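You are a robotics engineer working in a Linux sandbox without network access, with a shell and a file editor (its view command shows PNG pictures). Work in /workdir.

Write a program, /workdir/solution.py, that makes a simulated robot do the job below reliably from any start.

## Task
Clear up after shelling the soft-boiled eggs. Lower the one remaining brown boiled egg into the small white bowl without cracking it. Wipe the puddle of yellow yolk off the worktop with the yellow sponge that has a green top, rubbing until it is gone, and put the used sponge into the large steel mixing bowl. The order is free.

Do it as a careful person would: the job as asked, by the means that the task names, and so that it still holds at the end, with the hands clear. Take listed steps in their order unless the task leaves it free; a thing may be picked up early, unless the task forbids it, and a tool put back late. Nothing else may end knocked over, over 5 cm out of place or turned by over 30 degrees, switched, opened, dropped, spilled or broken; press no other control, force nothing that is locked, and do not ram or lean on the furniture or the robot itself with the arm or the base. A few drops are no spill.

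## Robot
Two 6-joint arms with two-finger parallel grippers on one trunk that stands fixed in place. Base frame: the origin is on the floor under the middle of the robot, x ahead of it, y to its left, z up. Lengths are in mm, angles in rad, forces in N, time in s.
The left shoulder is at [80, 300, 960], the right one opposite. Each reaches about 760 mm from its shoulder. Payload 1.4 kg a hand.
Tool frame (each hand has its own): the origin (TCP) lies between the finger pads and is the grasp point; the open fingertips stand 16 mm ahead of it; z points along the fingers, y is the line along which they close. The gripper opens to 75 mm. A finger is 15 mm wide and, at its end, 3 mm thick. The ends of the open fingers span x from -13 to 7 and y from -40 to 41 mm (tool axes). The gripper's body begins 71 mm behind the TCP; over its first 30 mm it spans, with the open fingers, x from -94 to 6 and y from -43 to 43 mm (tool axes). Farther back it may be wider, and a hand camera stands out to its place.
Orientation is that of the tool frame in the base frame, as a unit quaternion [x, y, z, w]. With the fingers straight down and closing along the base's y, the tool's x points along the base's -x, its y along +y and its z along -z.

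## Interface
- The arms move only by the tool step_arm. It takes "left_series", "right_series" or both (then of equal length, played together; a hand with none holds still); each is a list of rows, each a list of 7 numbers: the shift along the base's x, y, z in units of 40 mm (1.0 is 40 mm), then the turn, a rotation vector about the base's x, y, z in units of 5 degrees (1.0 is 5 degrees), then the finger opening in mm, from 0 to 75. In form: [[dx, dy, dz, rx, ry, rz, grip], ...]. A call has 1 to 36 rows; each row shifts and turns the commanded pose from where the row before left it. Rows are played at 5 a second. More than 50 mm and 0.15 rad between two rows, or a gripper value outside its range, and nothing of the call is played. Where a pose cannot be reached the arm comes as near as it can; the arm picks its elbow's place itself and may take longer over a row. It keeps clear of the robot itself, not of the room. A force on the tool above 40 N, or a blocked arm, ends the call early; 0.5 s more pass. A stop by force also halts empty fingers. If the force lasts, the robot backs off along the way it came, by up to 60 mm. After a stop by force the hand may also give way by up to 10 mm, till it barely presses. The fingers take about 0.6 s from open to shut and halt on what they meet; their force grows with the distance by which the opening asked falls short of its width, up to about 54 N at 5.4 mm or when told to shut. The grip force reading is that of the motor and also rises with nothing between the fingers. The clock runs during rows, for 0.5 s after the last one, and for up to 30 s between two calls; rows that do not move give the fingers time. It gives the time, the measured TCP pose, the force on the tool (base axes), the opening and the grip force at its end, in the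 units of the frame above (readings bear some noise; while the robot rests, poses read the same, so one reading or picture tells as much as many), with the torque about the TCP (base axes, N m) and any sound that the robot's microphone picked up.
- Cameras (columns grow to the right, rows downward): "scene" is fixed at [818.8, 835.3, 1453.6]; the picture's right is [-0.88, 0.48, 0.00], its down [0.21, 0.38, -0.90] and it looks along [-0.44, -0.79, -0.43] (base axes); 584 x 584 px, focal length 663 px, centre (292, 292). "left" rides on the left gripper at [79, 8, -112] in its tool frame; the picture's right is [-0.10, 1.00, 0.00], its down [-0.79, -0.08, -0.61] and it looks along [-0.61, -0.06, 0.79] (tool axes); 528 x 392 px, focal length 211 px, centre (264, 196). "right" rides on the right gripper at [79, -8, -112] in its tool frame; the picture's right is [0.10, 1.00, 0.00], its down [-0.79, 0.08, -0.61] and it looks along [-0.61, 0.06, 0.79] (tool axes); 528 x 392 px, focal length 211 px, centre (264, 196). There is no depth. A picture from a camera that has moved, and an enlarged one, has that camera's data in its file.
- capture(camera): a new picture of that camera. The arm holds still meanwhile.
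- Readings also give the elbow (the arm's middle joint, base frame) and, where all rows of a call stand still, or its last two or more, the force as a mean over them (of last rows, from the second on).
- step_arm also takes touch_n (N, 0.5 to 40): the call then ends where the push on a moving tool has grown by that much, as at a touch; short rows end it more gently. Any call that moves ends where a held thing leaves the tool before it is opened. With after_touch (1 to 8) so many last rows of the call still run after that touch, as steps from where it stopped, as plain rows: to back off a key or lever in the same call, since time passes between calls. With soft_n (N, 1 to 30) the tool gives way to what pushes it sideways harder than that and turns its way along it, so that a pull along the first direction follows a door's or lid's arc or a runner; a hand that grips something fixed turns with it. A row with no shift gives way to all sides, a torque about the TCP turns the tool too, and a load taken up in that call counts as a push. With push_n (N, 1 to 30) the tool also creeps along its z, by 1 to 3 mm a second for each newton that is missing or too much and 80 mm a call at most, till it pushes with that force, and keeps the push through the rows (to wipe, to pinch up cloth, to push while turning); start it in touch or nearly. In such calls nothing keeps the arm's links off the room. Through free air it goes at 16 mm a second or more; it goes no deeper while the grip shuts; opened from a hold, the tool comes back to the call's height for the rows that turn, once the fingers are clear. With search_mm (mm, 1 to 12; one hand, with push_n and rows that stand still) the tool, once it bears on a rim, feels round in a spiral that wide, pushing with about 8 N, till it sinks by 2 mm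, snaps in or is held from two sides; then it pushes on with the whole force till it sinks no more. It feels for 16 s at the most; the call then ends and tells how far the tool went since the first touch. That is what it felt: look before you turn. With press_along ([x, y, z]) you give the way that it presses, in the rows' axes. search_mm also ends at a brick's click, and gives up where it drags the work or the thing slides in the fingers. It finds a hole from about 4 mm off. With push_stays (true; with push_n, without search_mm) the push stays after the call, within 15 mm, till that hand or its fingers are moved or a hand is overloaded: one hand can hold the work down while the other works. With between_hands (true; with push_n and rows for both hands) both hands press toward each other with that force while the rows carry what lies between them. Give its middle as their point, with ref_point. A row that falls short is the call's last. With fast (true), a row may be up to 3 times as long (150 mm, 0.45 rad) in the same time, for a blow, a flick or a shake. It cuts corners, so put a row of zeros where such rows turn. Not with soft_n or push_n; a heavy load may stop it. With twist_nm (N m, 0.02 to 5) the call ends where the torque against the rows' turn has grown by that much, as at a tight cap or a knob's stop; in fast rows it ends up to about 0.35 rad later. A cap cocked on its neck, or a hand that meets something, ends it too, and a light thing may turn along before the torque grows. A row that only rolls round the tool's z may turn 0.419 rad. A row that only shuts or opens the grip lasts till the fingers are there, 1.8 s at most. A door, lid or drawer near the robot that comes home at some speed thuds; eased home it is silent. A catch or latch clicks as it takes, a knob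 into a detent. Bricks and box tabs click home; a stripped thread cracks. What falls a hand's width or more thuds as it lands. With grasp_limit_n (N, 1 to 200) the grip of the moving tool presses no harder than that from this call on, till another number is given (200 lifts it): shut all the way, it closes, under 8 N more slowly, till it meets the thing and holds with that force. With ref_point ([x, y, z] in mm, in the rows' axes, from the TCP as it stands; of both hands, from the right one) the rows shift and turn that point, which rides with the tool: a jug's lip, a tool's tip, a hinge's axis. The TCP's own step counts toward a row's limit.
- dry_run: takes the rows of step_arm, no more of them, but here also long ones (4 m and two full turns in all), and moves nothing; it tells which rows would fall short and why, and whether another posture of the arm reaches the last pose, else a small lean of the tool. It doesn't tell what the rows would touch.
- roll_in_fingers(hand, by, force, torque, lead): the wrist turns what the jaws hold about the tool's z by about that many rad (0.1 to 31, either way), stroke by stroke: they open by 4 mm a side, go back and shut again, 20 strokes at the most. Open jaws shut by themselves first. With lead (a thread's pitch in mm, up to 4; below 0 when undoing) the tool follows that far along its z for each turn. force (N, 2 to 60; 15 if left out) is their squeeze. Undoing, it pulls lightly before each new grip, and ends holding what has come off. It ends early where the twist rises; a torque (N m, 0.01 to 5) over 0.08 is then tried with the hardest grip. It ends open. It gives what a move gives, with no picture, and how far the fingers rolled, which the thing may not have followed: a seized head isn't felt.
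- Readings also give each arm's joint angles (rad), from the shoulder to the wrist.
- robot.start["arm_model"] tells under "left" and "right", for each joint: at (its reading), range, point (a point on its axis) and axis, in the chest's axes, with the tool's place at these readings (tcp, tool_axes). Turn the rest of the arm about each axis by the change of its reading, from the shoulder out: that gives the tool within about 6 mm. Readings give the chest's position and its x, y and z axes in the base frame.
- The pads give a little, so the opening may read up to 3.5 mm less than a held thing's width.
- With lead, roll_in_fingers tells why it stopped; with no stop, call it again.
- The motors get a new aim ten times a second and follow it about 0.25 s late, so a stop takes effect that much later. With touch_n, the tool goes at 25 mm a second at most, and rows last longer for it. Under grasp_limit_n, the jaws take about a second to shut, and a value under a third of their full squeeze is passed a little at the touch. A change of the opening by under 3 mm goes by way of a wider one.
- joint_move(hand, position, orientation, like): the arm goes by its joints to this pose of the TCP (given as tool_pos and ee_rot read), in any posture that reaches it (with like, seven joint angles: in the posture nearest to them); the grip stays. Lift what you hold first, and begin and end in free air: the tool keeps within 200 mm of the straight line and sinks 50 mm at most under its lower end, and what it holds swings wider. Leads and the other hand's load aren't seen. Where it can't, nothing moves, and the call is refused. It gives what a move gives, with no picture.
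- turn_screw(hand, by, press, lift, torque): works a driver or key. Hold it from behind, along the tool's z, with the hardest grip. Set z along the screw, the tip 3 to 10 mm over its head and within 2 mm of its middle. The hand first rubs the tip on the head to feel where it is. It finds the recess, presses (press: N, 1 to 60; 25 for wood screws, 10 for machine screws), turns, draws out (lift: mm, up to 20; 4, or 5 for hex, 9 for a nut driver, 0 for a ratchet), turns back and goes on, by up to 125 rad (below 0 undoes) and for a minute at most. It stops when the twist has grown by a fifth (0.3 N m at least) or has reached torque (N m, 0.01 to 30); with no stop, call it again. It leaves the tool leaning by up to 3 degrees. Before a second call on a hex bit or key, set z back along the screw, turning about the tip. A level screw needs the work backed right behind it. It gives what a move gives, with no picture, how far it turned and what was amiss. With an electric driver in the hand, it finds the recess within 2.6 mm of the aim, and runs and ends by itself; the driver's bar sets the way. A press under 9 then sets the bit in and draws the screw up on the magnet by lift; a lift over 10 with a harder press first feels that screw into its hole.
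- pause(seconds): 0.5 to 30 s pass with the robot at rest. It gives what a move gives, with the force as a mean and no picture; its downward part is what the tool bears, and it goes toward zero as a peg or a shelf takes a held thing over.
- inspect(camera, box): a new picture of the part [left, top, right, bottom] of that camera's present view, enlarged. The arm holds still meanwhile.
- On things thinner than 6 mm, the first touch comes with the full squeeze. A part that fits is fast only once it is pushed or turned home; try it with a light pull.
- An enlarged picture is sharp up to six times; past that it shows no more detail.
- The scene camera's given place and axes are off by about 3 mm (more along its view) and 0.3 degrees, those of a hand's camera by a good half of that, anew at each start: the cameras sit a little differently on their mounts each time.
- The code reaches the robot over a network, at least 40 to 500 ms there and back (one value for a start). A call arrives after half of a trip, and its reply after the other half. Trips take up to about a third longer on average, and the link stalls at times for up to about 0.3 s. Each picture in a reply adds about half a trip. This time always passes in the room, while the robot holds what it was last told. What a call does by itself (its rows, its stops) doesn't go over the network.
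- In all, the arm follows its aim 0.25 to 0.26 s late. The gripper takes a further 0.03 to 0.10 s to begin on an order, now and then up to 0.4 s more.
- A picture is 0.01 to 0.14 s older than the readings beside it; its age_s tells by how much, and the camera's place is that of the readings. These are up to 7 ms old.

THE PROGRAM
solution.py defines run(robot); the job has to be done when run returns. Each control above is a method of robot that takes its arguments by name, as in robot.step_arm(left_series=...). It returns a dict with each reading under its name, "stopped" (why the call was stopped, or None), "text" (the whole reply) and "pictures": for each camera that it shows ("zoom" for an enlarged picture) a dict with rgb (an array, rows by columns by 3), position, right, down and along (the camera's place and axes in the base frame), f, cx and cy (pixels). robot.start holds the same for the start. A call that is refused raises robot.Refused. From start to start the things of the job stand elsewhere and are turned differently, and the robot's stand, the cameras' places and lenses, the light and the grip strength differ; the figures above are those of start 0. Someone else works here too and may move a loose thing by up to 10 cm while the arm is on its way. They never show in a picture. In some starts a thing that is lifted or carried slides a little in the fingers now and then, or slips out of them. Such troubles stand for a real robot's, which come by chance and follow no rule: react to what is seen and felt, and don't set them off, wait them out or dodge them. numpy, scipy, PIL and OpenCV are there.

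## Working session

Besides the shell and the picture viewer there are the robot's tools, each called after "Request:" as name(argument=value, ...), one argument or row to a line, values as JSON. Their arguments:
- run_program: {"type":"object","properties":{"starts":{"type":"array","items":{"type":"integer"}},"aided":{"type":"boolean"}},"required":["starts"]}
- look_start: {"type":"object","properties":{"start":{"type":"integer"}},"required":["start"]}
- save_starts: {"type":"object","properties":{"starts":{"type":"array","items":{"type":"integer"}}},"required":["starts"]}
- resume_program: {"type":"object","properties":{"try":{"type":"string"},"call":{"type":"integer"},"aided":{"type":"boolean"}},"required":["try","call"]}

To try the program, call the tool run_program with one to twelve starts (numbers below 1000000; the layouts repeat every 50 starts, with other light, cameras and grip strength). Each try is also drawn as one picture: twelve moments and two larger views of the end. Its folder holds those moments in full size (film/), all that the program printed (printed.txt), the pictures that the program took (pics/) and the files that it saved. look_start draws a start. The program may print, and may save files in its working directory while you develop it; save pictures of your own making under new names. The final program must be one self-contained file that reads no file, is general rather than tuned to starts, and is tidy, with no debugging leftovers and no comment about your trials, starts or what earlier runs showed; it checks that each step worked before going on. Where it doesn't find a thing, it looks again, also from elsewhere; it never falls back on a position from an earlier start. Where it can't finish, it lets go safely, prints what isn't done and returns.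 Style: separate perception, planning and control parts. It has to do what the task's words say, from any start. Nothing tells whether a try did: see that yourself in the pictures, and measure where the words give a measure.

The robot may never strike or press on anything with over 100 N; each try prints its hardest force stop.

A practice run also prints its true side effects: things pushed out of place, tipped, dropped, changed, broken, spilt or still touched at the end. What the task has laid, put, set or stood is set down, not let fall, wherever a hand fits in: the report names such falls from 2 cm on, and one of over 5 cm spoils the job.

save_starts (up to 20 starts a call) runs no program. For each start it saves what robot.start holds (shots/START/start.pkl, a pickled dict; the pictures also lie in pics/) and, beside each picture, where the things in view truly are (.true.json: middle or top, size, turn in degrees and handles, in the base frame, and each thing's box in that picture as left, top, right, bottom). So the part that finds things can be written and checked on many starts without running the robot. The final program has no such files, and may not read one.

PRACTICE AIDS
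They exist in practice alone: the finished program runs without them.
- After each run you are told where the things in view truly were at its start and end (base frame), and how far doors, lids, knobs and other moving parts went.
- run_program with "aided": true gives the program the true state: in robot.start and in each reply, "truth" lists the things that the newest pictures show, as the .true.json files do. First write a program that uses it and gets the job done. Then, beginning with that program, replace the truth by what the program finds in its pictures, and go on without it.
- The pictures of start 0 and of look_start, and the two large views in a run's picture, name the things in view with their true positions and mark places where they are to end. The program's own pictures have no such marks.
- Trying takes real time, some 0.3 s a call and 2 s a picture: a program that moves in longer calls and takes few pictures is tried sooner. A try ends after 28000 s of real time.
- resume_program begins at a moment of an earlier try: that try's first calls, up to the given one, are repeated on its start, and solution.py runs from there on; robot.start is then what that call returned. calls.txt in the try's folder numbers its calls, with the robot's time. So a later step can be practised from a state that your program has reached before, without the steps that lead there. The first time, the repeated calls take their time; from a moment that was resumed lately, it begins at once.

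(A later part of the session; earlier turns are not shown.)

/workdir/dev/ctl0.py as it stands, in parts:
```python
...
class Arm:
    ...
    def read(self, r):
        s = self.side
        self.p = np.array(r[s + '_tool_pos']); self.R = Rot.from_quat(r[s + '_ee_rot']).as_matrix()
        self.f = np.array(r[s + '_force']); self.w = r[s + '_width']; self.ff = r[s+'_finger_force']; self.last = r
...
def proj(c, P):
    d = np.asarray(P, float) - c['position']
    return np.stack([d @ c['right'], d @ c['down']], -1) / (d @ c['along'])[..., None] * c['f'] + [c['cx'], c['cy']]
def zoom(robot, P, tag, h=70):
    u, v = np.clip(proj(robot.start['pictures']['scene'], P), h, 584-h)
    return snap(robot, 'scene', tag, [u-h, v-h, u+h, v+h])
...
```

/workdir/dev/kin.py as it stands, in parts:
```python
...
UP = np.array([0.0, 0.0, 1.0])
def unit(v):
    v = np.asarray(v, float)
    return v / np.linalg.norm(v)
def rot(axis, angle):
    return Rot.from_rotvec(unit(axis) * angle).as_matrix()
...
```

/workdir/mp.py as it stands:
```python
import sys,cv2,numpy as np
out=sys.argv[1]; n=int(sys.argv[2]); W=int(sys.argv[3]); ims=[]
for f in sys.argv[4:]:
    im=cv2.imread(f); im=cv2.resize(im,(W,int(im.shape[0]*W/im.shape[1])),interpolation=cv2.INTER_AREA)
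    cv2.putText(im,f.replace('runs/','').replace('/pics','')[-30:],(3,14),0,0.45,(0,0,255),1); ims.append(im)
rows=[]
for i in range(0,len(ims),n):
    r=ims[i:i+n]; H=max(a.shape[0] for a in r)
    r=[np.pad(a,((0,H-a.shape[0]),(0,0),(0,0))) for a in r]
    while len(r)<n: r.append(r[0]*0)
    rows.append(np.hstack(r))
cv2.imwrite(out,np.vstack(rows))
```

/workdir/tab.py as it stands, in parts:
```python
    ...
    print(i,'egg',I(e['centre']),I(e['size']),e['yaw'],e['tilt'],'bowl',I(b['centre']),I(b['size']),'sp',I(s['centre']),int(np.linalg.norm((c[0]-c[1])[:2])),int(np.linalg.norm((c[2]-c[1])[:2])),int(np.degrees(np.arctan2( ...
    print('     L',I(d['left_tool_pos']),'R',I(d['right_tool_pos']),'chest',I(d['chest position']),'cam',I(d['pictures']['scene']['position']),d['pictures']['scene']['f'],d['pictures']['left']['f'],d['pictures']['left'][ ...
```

Request:
run_program(
  starts=[10],
  aided=true,
)

```text
start 10: the program ran to its end; ended at 85 s after 71 calls; force stops 0; side effects: none; picture: runs/005_start10/film.png
truly, at the start (base frame, mm): boiled egg middle [560.0, 187.0, 920.0], turned -70.0 degrees; cereal bowl middle [530.0, 389.0, 934.0], turned 84.0 degrees; sponge middle [635.0, -62.0, 916.0]; steel mixing bowl middle [601.0, -369.0, 950.0], turned -85.0 degrees; back right burner knob middle [769.0, -117.0, 916.0], turned to 0.0 degrees (shut 0.0, open 150.0); front right burner knob middle [769.0, -51.0, 916.0], turned to 0.0 degrees (shut 0.0, open 150.0)
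truly, at the end (base frame, mm): boiled egg middle [560.0, 187.0, 920.0], turned -70.0 degrees; cereal bowl middle [530.0, 389.0, 934.0], turned 84.0 degrees; sponge middle [605.0, -367.0, 938.0]; steel mixing bowl middle [601.0, -369.0, 950.0], turned -85.0 degrees; back right burner knob middle [769.0, -117.0, 916.0], turned to 0.0 degrees (shut 0.0, open 150.0); slotted spoon middle [920.0, -390.0, 912.0], turned 0.0 degrees; front right burner knob middle [769.0, -51.0, 916.0], turned to 0.0 degrees (shut 0.0, open 150.0); medium burner cap middle [900.0, -191.0, 935.0], turned -90.0 degrees; medium burner crown middle [900.0, -190.0, 926.0], turned -90.0 degrees; top wide unit pan drawer middle [786.0, -85.0, 775.0], slid to 0.0 (shut 0.0, open 660.0); middle burner knob middle [769.0, 15.0, 916.0], turned to 0.0 degrees (shut 0.0, open 150.0)
truly, parts that move: back right burner knob turns from 0 (shut) to 150 (open) degrees: 0 at the start, 0 to 0 on the way, 0 at the end; front right burner knob turns from 0 (shut) to 150 (open) degrees: 0 at the start, 0 to 0 on the way, 0 at the end; middle burner knob turns from 0 (shut) to 150 (open) degrees: 0 at the start, 0 to 0 on the way, 0 at the end; front left burner knob turns from 0 (shut) to 150 (open) degrees: 0 at the start, 0 to 0 on the way, 0 at the end; top wide unit pan drawer slides from 0 (shut) to 660 (open) mm: 0 at the start, 0 to 0 on the way, 0 at the end; back left burner knob turns from 0 (shut) to 150 (open) degrees: 0 at the start, 0 to 0 on the way, 0 at the end; middle wide unit pan drawer slides from 0 (shut) to 660 (open) mm: 0 at the start, 0 to 0 on the way, 0 at the end
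-2.1  0.9 23.3] [ 0.7 -1.  -0.1] fz 9.4 w 21.4 11.4 sp [589. -18. 933.] 28 967 
53 r wipe p [540.2  38.5 935. ] e [ 16.4 -33.7  25. ] [-3.5 -3.7 -4. ] fz 2.7 w 21.1 10.6 sp [578.  32. 934.] 24 968 
55 r wipe p [550.4  16.8 935.2] e [-7.6 38.5 25.2] [ 5.8 -1.6  4. ] fz 6.6 w 21.1 9.8 sp [582.  24. 935.] 34 969 
56 r  p [537.3 -19.8 951.7] e [-0.7  1.9 -8.3] [ 0.5  0.7 -0. ] fz 0.5 w 21.4 11.6 sp [571. -16. 948.] 28 983 
58 r  p [ 458.    -5.  1007.4] e [ 2.1 -0.3 -2.6] [0.1 0.1 0.3] fz 1.6 w 21.4 12.5 sp [ 494.   -4. 1004.] 28 1039 
59 r  p [557.3 -20.6 959.4] e [-0.7  1.1  4.4] [ 0.5 -0.7 -0.1] fz -3.2 w 21.4 12.0 sp [590. -17. 958.] 28 991 
61 r  p [556.  -21.  932.9] e [-2.   0.7 22.9] [ 0.5 -0.9 -0.1] fz 8.1 w 21.4 11.4 sp [589. -18. 933.] 28 967 
63 r wipe p [540.3  39.4 935.2] e [ 16.5 -32.8  25.2] [-3.7 -3.7 -3.9] fz 2.5 w 21.1 10.1 sp [578.  33. 935.] 24 968 
65 r wipe p [550.5  17.5 935.1] e [-7.5 39.2 25.1] [ 6.1 -1.6  4.1] fz 5.4 w 21.1 9.2 sp [582.  24. 935.] 34 969 
66 r  p [536.7 -18.4 951.9] e [-1.3  3.3 -8.1] [0.3 0.9 0. ] fz 0.9 w 21.4 12.0 sp [571. -15. 948.] 27 983 
68 r  p [ 458.8   -4.3 1005.4] e [ 2.9  0.4 -4.6] [0.1 0.2 0.4] fz 1.3 w 21.4 12.1 sp [ 495.   -3. 1002.] 27 1037 
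69 r  p [ 452.3  -96.7 1058.7] e [ 2.3  3.3 -1.3] [0.  0.2 0.7] fz 2.3 w 21.4 11.3 sp [ 487.  -95. 1058.] 19 1091 
72 r  p [ 550.  -362.7 1058.3] e [-1.   1.3  3.3] [ 0.1 -0.4  0.2] fz -5.3 w 21.4 12.3 sp [ 584. -362. 1060.] 1 1093 
74 r  p [ 578.2 -366.7  997.3] e [-0.8 -0.7  7.3] [ 0.  -0.4  0.1] fz 1.3 w 21.4 12.0 sp [ 612. -366.  999.] 1 1032 
75 r  p [ 577.9 -366.2  985.4] e [-1.1 -0.2  5.4] [ 0.2 -0.1  0.2] fz 1.1 w 21.4 11.9 sp [ 611. -366.  986.] 1 1020 
76 r  p [ 577.4 -366.9  974.6] e [-1.6 -0.9  4.6] [ 0.2 -0.   0.2] fz 1.9 w 21.4 11.9 sp [ 611. -366.  976.] 1 1009 
77 r  p [ 577.9 -367.2  965.5] e [-1.1 -1.2  5.5] [ 0.1 -0.2  0.2] fz 1.8 w 21.4 11.6 sp [ 611. -366.  967.] 1 1000 
78 r  p [ 578.4 -366.6  956.9] e [-0.6 -0.6  6.9] [ 0.1 -0.3  0.2] fz 1.9 w 21.4 11.9 sp [ 612. -366.  959.] 1 992 
79 r  p [ 578.5 -366.8  947.6] e [-0.5 -0.8  7.6] [ 0.1 -0.3  0.2] fz 3.2 w 21.4 11.6 sp [ 612. -366.  949.] 1 982 
80 r  p [ 579.4 -366.8  939.7] e [ 0.4 -0.8  9.7] [ 0.1 -0.7  0.2] fz 3.4 w 21.4 11.9 sp [ 613. -366.  942.] 1 975 
82 r grip p [ 578.9 -366.8  936.4] e [-0.1 -0.8  6.4] [ 0.  -0.6  0.1] fz 1.1 w 74.9 0.1 sp [ 605. -367.  938.] 1 971 
84 r  p [ 560.2 -366.2 1056.7] e [ 1.2 -0.2 -3.3] [ 0.1 -0.   0. ] fz -6.6 w 74.9 0.0 sp [ 605. -367.  938.] 1 971
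```

```bash
cd /workdir; head -32 runs/005_start10/printed.txt | cut -c1-170; python3 mp.py tmp/a.png 5 380 $(ls runs/005_start10/pics/*.png | tail -n +4 | sed '9,10d' | head -15)
```

```text
yolk [552.2  29.4 900. ]
2 l up p [ 282.4  297.2 1024.2] e [-0.8 -0.6 -2.5] [-0.1  0.7 -0. ] fz -2.3 w 74.9 0.1 sp [635. -62. 916.] 96 932 
3 r up p [ 393.5 -303.6 1013. ] e [14.5 -0.5 -7.4] [ 0.1 -2.7  0. ] fz -3.8 w 74.9 0.0 sp [635. -62. 916.] 96 932 
5 r  p [ 451.5 -152.9 1057.4] e [ 1.5 -2.9 -2.6] [-0.4  0.8 -0.6] fz -1.6 w 35.0 0.1 sp [635. -62. 916.] 96 932 
7 r  p [ 595.4  -90.3 1030. ] e [0.4 1.7 4. ] [ 0.3 -0.6  0. ] fz -4.6 w 35.0 0.1 sp [635. -62. 916.] 96 932 
8 r  p [628.  -72.2 973. ] e [ 0.3 -2.9  3.4] [ 0.2 -0.2  0.2] fz -2.6 w 35.0 0.1 sp [635. -62. 916.] 96 932 
9 r  p [631.5 -70.8 966. ] e [ 3.8 -1.5  5.4] [ 0.3 -0.7  0.3] fz 2.7 w 35.0 0.0 sp [636. -62. 916.] 96 932 
10 r  p [633.1 -69.7 963.1] e [ 5.4 -0.4 11.5] [ 0.6 -1.5  0.1] fz 5.9 w 35.0 0.5 sp [637. -61. 916.] 96 934 
11 r  p [633.9 -68.9 961.3] e [ 6.2  0.4 18.7] [ 1.  -2.3  0.3] fz 4.8 w 35.0 0.0 sp [638. -61. 916.] 96 935 
12 r  p [635.6 -67.9 958.3] e [ 7.9  1.4 24.7] [ 1.4 -3.1  0.4] fz 7.6 w 35.0 0.1 sp [639. -60. 916.] 96 935 
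13 r  p [637.1 -66.7 956.4] e [ 9.4  2.6 31.8] [ 2.  -4.1  0.6] fz 7.0 w 35.0 0.8 sp [640. -59. 916.] 96 937 
15 r drag p [628.9 -69.2 958.3] e [16.2  5.1 33.7] [ 2.4 -5.8  0.5] fz 5.7 w 35.0 0.1 sp [638. -60. 916.] 94 932 
16 r drag p [621.1 -72.5 960.5] e [23.4  6.8 35.9] [ 2.8 -7.6  0.4] fz 5.1 w 35.0 0.1 sp [635. -62. 917.] 93 937 
17 r drag p [606.1 -76.8 960.7] e [23.4  7.5 36.1] [ 2.8 -7.6  0.5] fz 4.5 w 35.0 0.0 sp [620. -65. 917.] 93 939 
19 r twist p [603.2 -76.2 961. ] e [22.4  5.5 36.4] [ 2.5 -7.4  0.3] fz 3.2 w 35.0 0.1 sp [621. -68. 916.] 80 934 
20 r twist p [597.6 -74.9 961.2] e [17.8  3.7 36.6] [ 2.8 -6.6 -0.1] fz 1.8 w 35.0 0.1 sp [621. -73. 916.] 61 934 
22 r twist p [594.8 -73.  958.7] e [15.   2.4 34.1] [ 2.5 -6.1 -0.6] fz 1.5 w 35.0 0.1 sp [620. -77. 916.] 45 933 
23 r twist p [593.5 -70.9 955.4] e [12.7  1.4 30.8] [ 1.9 -5.5 -0.7] fz 1.4 w 35.0 0.1 sp [620. -83. 916.] 27 933 
24 r  p [ 549.4  -76.4 1031.5] e [-1.4 -4.1  6.9] [ 0.1 -0.7 -0.2] fz -5.4 w 35.0 0.2 sp [597. -89. 916.] 24 932 
27 r  p [ 545.3 -110.5  973.1] e [ 0.5  1.4 -2.5] [-0.2 -0.1  0.1] fz -2.4 w 74.9 0.0 sp [597. -89. 916.] 24 932 
28 r  p [ 558.5 -105.   956. ] e [-4.  -0.8  3.4] [-0.2  0.1  0.1] fz -1.3 w 74.9 0.0 sp [600. -89. 916.] 22 932 
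30 r  p [585.2 -93.4 932.3] e [-4.8 -0.4 13.7] [ 0.4 -0.2  0.6] fz 1.5 w 74.9 0.0 sp [612. -71. 933.] 18 965 
34 r grip p [589.4 -91.4 932.6] e [-0.6  1.6 14. ] [ 0.9 -1.   0.5] fz 2.0 w 28.4 4.9 sp [619. -83. 933.] 33 965 
36 r grip p [589.6 -91.6 932.6] e [-0.4  1.4 14. ] [ 0.9 -1.   0.5] fz 2.1 w 25.7 7.7 sp [620. -83. 933.] 33 966 
37 r  p [589.5 -92.9 968. ] e [-0.5  0.1  4.4] [ 0.5 -0.4  0.3] fz -4.1 w 25.4 7.0 sp [620. -84. 967.] 33 1000 
38 r  p [558.8 -25.6 961.2] e [ 0.8 -3.9  6.2] [ 0.2 -0.5  0.3] fz -1.8 w 25.4 7.8 sp [592. -22. 960.] 27 993 
41 r  p [557.9 -22.1 933. ] e [-0.1 -0.4 23. ] [ 0.6 -0.8  0.4] fz 8.6 w 23.1 10.2 sp [591. -21. 933.] 28 966 
43 r wipe p [541.5  38.3 934.9] e [ 17.7 -33.9  24.9] [-3.4 -3.6 -4.1] fz 3.8 w 21.1 10.2 sp [579.  32. 934.] 24 968 
45 r wipe p [551.7  15.9 935.2] e [-6.3 37.6 25.2] [ 5.9 -1.9  3.9] fz 5.5 w 21.1 9.9 sp [583.  23. 935.] 34 969 
46 r  p [535.9 -19.4 945.7] e [ -2.1   2.3 -14.3] [-0.   1.3  0.1] fz -2.2 w 21.4 11.9 sp [569. -15. 942.] 30 977 
48 r  p [ 457.9   -3.6 1004.9] e [ 2.   1.1 -5.1] [-0.1  0.4  0.2] fz 1.3 w 21.4 11.9 sp [ 494.   -3. 1002.] 28 1036 
49 r  p [557.1 -20.8 960.5] e [-0.9  0.9  5.5] [ 0.5 -0.8 -0.1] fz 0.5 w 21.4 12.0 sp [590. -17. 958.] 28 992 
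```

View /workdir/tmp/a.png

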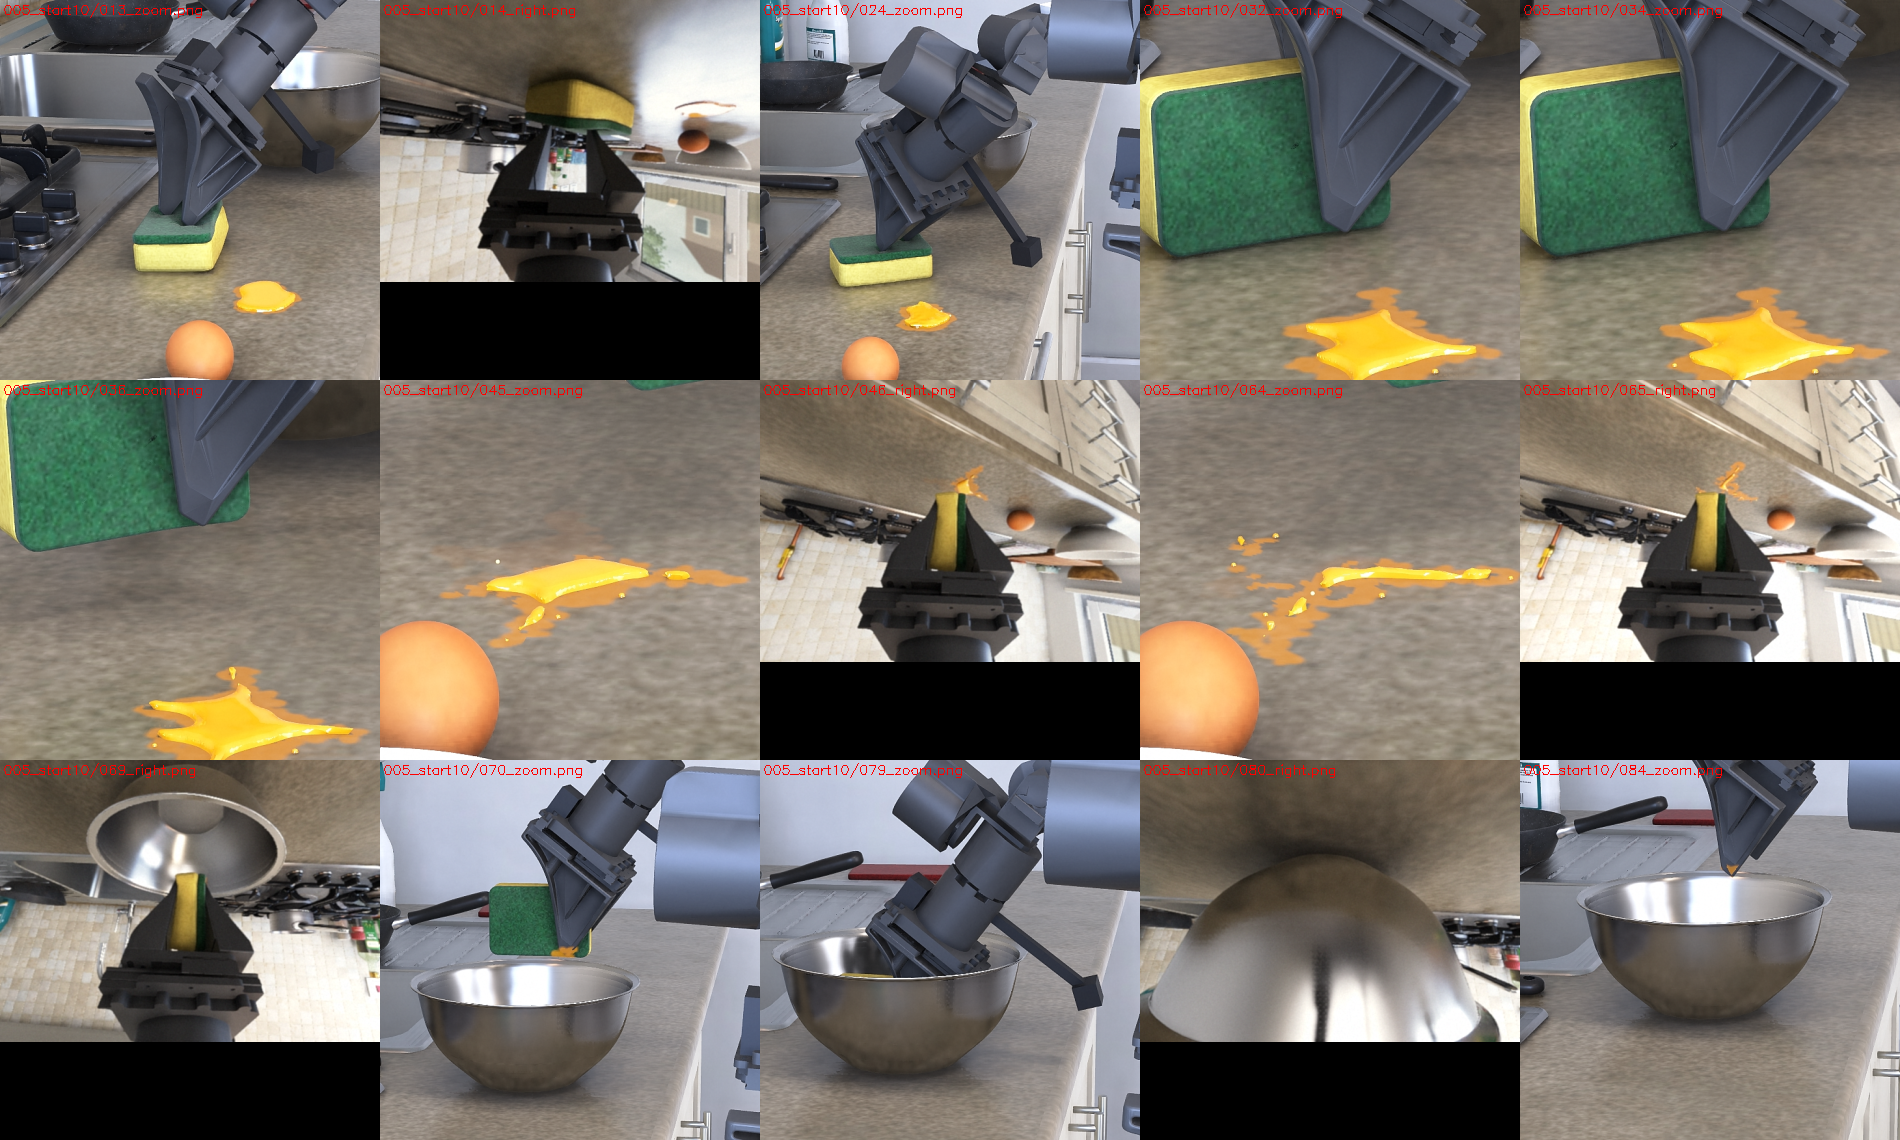

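```bash
cd /workdir; cat > dev/data.py <<'E'
import pickle, json, glob, numpy as np, cv2, math
def shot(i):
    d=pickle.load(open(f'/workdir/shots/{i}/start.pkl','rb')); T={}
    for f in glob.glob(f'/workdir/shots/{i}/pics/*.true.json'):
        for t in json.load(open(f))['things']: T[t['name']]=t
    return d,T
def loadpic(f):
    c=json.load(open(f[:-4]+'.json')); c={k:(np.array(v) if isinstance(v,list) else v) for k,v in c.items()}
    c['rgb']=cv2.imread(f)[:,:,::-1].copy(); return c
def spyaw(t):
    c = np.array(t['corners']); a, b = c[0]-c[1], c[2]-c[1]
    d = a if np.linalg.norm(a[:2]) > np.linalg.norm(b[:2]) else b
    return math.degrees(math.atan2(d[1], d[0]))
E
cat > tmp/t.py <<'E'
import sys; sys.path.insert(0,'dev')
exec(open('dev/kin.py').read()); exec(open('dev/ctl0.py').read())
from data import *
S={}
for i in range(40):
    d,T=shot(i); c=d['pictures']['scene']; side='R' if c['position'][1]<0 else 'L'
    hsv=cv2.cvtColor(cv2.GaussianBlur(c['rgb'],(0,0),0.7).astype(np.float32)/255,cv2.COLOR_RGB2HSV)
    e=np.array(T['boiled egg']['centre']); s=np.array(T['sponge']['centre'])
    y=math.radians(spyaw(T['sponge'])); n=[(rot(UP,y)@np.array(v,float)) for v in ([45,0,0],[-45,0,0],[0,30,0],[0,-30,0])]
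    n=max(n,key=lambda v:unit(v)@(c['position']-s))
    for name,P,r in (('egg',e+[0,0,3],6),('green',s+[0,0,16],4),('yellow',s+n-[0,0,3],1),('yolk',e+[-9,-163,-19],2),('top',e+[80,-70,-20],8),('eggrefl',e+[0,0,-42],4),('white',np.array(T['cereal bowl']['centre'])+[0,0,20],8)):
        u,v=proj(c,P).astype(int); S.setdefault((name,side),[]).append(hsv[v-r:v+r+1,u-r:u+r+1].reshape(-1,3))
for k in sorted(S):
    a=np.vstack(S[k])*[1,100,100]; print(k,*[np.percentile(a[:,j],[2,10,50,90,98]).astype(int) for j in range(3)])
E
python3 tmp/t.py
cat > tmp/t2.py <<'E'
import sys; sys.path.insert(0,'dev')
exec(open('dev/kin.py').read()); exec(open('dev/ctl0.py').read())
from data import *
# rectify scene view of the hand on its tool x-z plane
ims=[]
for i in (2,10,1):
    d,T=shot(i); c=d['pictures']['scene']; p=np.array(d['left_tool_pos']); R=Rot.from_quat(d['left_ee_rot']).as_matrix()
    X,Z=np.meshgrid(np.arange(-150,120,0.5),np.arange(-280,40,0.5))
    uv=proj(c,p+np.stack([X,0*X,Z],-1)@R.T).astype(np.float32)
    im=cv2.remap(c['rgb'][:,:,::-1],uv[...,0],uv[...,1],cv2.INTER_CUBIC); im=(255*(im/255.)**0.6).astype(np.uint8)
    for x in range(-140,120,20):
        cv2.putText(im,str(x),((x+150)*2-12,630),0,0.35,(0,0,255))
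        for z in range(-280,40,20): cv2.circle(im,((x+150)*2,(z+280)*2),1,(0,0,255),-1)
    for z in range(-280,40,20): cv2.putText(im,str(z),(0,(z+280)*2),0,0.35,(0,0,255))
    ims.append(im)
cv2.imwrite('tmp/a.png',np.hstack(ims))
E
python3 tmp/t2.py
```

```text
('egg', 'L') [21 23 26 32 34] [45 52 60 65 68] [67 75 85 93 99]
('egg', 'R') [  7  14  18  20 210] [ 6 39 65 71 73] [32 40 58 79 92]
('eggrefl', 'L') [  0  23  31 210 253] [ 0  2 25 32 38] [ 20  25  38  97 100]
('eggrefl', 'R') [  4  16  26 254 348] [ 3  7 23 28 33] [17 22 34 54 78]
('green', 'L') [111 122 140 149 156] [16 19 24 30 32] [32 34 37 46 48]
('green', 'R') [127 129 145 154 192] [ 4 21 27 30 32] [33 34 37 47 81]
('top', 'L') [28 31 35 41 44] [15 16 21 27 30] [39 41 45 54 58]
('top', 'R') [  0  14 206 230 248] [ 0  1  4  7 13] [ 43  84  98 100 100]
('white', 'L') [  0 179 214 300 330] [ 0  0  3  8 10] [ 82  87  93 100 100]
('white', 'R') [11 20 29 44 49] [ 2  3  8 15 21] [37 45 67 79 83]
('yellow', 'L') [47 48 52 56 72] [38 44 50 55 58] [43 59 78 89 93]
('yellow', 'R') [ 31  40  42  46 240] [ 5  6 61 66 66] [21 22 30 71 97]
('yolk', 'L') [ 35  36  40  44 269] [ 5 71 81 97 99] [ 27  80  88  98 100]
('yolk', 'R') [  0   0  38  44 300] [ 0  0 36 94 95] [ 81  83  94 100 100]
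```

View /workdir/tmp/a.png

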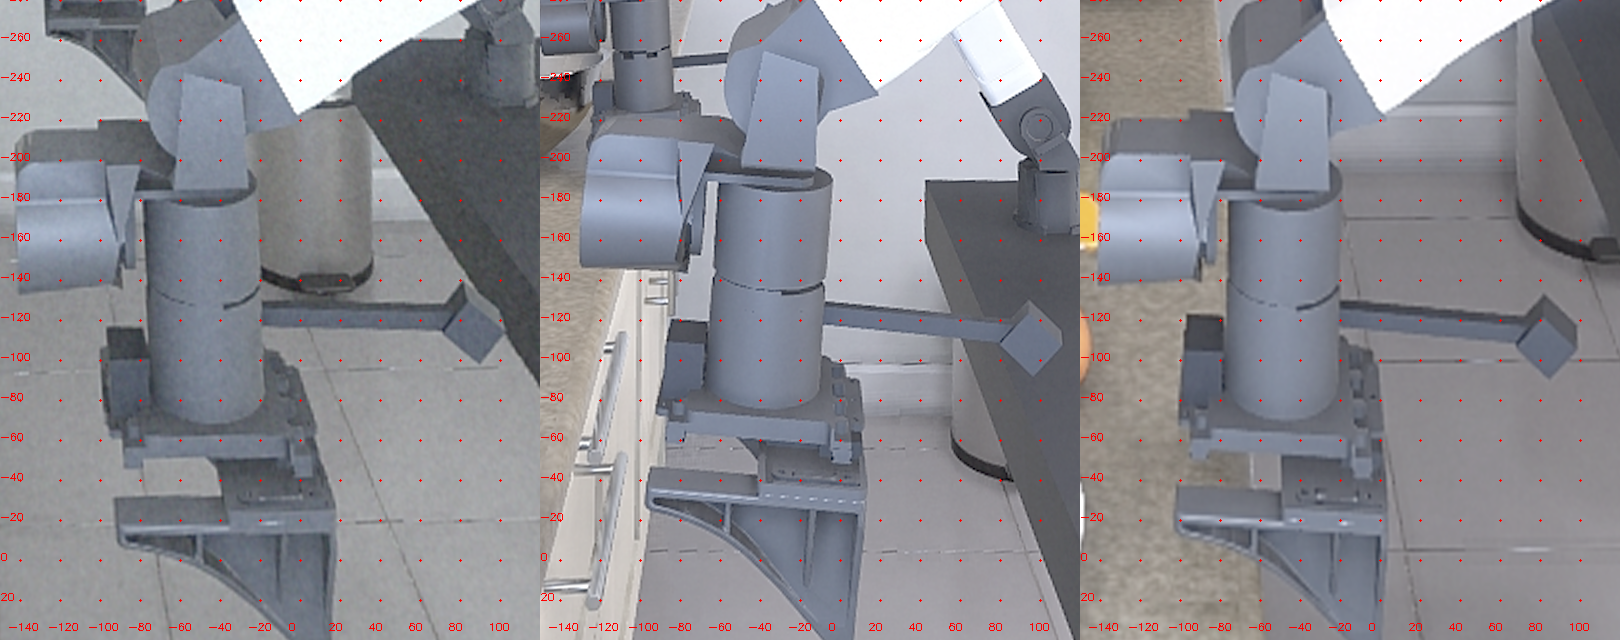

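```bash
cd /workdir; cat > dev/manh.py <<'E'
import sys; sys.path.insert(0,'/workdir/dev')
from data import *
from scipy.spatial.transform import Rotation as Rot
from scipy.optimize import least_squares
def manh(c):
    g=cv2.cvtColor(c['rgb'],cv2.COLOR_RGB2GRAY)
    dark=cv2.GaussianBlur(g,(0,0),1)
    m=np.zeros(g.shape,np.uint8)
    cv2.fillPoly(m,[np.array([(205,152),(335,152),(445,255),(445,285),(400,345),(360,392),(165,392),(125,345),(85,285),(85,255)])],1)
    g=cv2.createCLAHE(3.0,(4,4)).apply(g)
    S=cv2.createLineSegmentDetector().detect(g)[0].reshape(-1,4)
    ln=np.hypot(S[:,0]-S[:,2],S[:,1]-S[:,3]); mid=((S[:,:2]+S[:,2:])/2).astype(int)
    k=(ln>14)&(m[np.clip(mid[:,1],0,391),np.clip(mid[:,0],0,527)]==0); S=S[k]+0.5; ln=ln[k]
    ray=lambda u,v: c['along']+np.outer((u-c['cx'])/c['f'],c['right'])+np.outer((v-c['cy'])/c['f'],c['down'])
    n=np.cross(ray(S[:,0],S[:,1]),ray(S[:,2],S[:,3])); n/=np.linalg.norm(n,axis=1)[:,None]
    a=np.radians(np.arange(-11,11.1,1)); G=np.stack(np.meshgrid(a,a,a),-1).reshape(-1,3)
    M=Rot.from_rotvec(G).as_matrix()
    e=np.abs(np.einsum('gij,nj->gni',M,n)).min(2)
    sc=(np.exp(-(e/0.015)**2)*np.minimum(ln,60)).sum(1)
    r=least_squares(lambda w:np.abs(Rot.from_rotvec(w).apply(n)).min(1)*np.minimum(ln,60)/30,G[sc.argmax()],loss='cauchy',f_scale=0.006)
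    return np.degrees(r.x),sc.max(),len(n)
if __name__=='__main__':
    np.set_printoptions(precision=1,suppress=True)
    print(cv2.__version__)
    for f in sys.argv[1:]:
        c=loadpic(f); w,s,n=manh(c)
        print(f[5:].replace('/pics',''),c['position'].astype(int),int(np.degrees(np.arctan2(c['along'][1],c['along'][0]))),w,int(s),n)
E
python3 dev/manh.py runs/003*/pics/*_left.png runs/004*/pics/*_left.png runs/003*/pics/*_right.png runs/004*/pics/*_right.png runs/005*/pics/*_right.png
```

```text
4.12.0
003_start1/000_left.png [317 306 997] -6 [-1.3 -1.3 -2.9] 3466 218
003_start1/011_left.png [ 339  242 1146] -15 [ 0.5 -0.8 -3.2] 2032 225
003_start1/013_left.png [ 388  230 1060] -15 [ 0.6 -1.9 -3.3] 1550 199
003_start1/017_left.png [ 413  224 1019] -15 [ 1.3 -1.8 -3.1] 1001 209
004_start1/000_left.png [317 306 997] -6 [-1.3 -1.3 -2.9] 3466 218
004_start1/010_left.png [431 182 967] 1 [ 0.6 -0.7 -4.1] 795 222
004_start1/012_left.png [430 183 965] 1 [ 0.4 -1.2 -4.4] 681 220
004_start1/015_left.png [ 428  183 1076] 1 [ 0.1 -1.1 -3.9] 1225 166
004_start1/017_left.png [ 477  376 1071] 1 [ 0.6 -0.9 -4.6] 1504 220
004_start1/020_left.png [477 377 979] 1 [ 2.3 -3.4  1.4] 696 223
004_start1/029_left.png [485 378 967] 1 [ 2.6 -5.8  8.2] 751 197
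004_start1/033_left.png [486 377 968] 1 [ 1.3 -7.4 -2.9] 626 192
003_start1/000_right.png [ 227 -307  996] 5 [1.1 0.6 0.7] 3239 162
003_start1/041_right.png [ 356 -138 1156] 6 [-0.3  1.6  0.4] 1377 184
003_start1/043_right.png [ 402 -116 1055] 5 [-0.1  1.1  1.1] 1177 147
003_start1/047_right.png [ 430 -114 1013] 5 [-2.1 -0.3 -4.8] 1079 170
004_start1/000_right.png [ 227 -307  996] 5 [1.1 0.6 0.7] 3239 162
004_start1/045_right.png [ 467 -113  963] 5 [-0.1  1.8  1. ] 1287 170
004_start1/051_right.png [ 470 -112  964] 5 [-0.1  1.4  0.7] 1268 187
004_start1/057_right.png [ 469 -112 1014] 6 [-0.6  1.1  0.3] 1221 166
004_start1/068_right.png [442 -52 961] 33 [-0.4  1.   1. ] 1844 182
004_start1/076_right.png [ 439  -56 1028] 33 [-0.6  1.   0.8] 1920 204
004_start1/094_right.png [ 415 -359 1015] -4 [-1.  -6.5 -5.3] 894 153
004_start1/100_right.png [ 428 -361  934] -3 [ 1.9 -0.5 14.9] 709 132
005_start10/000_right.png [ 318 -309  997] 4 [0.6 5.4 0.7] 3255 167
005_start10/014_right.png [ 545 -169  958] 48 [-2.7  4.8 -0.9] 1848 186
005_start10/046_right.png [ 335  -56 1041] 23 [-3.9  4.3  1.2] 3138 232
005_start10/055_right.png [ 335  -58 1043] 23 [-3.5  4.1  1.5] 3175 237
005_start10/065_right.png [ 336  -57 1041] 23 [-4.2  4.4  1. ] 3131 235
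005_start10/069_right.png [ 415 -355 1087] -3 [ 0.2  5.8 -0.2] 818 167
005_start10/080_right.png [ 444 -358  968] -3 [ 0.9 -2.9 -7.8] 444 116
005_start10/085_right.png [ 425 -357 1087] -3 [0.6 5.6 0.3] 988 183
```

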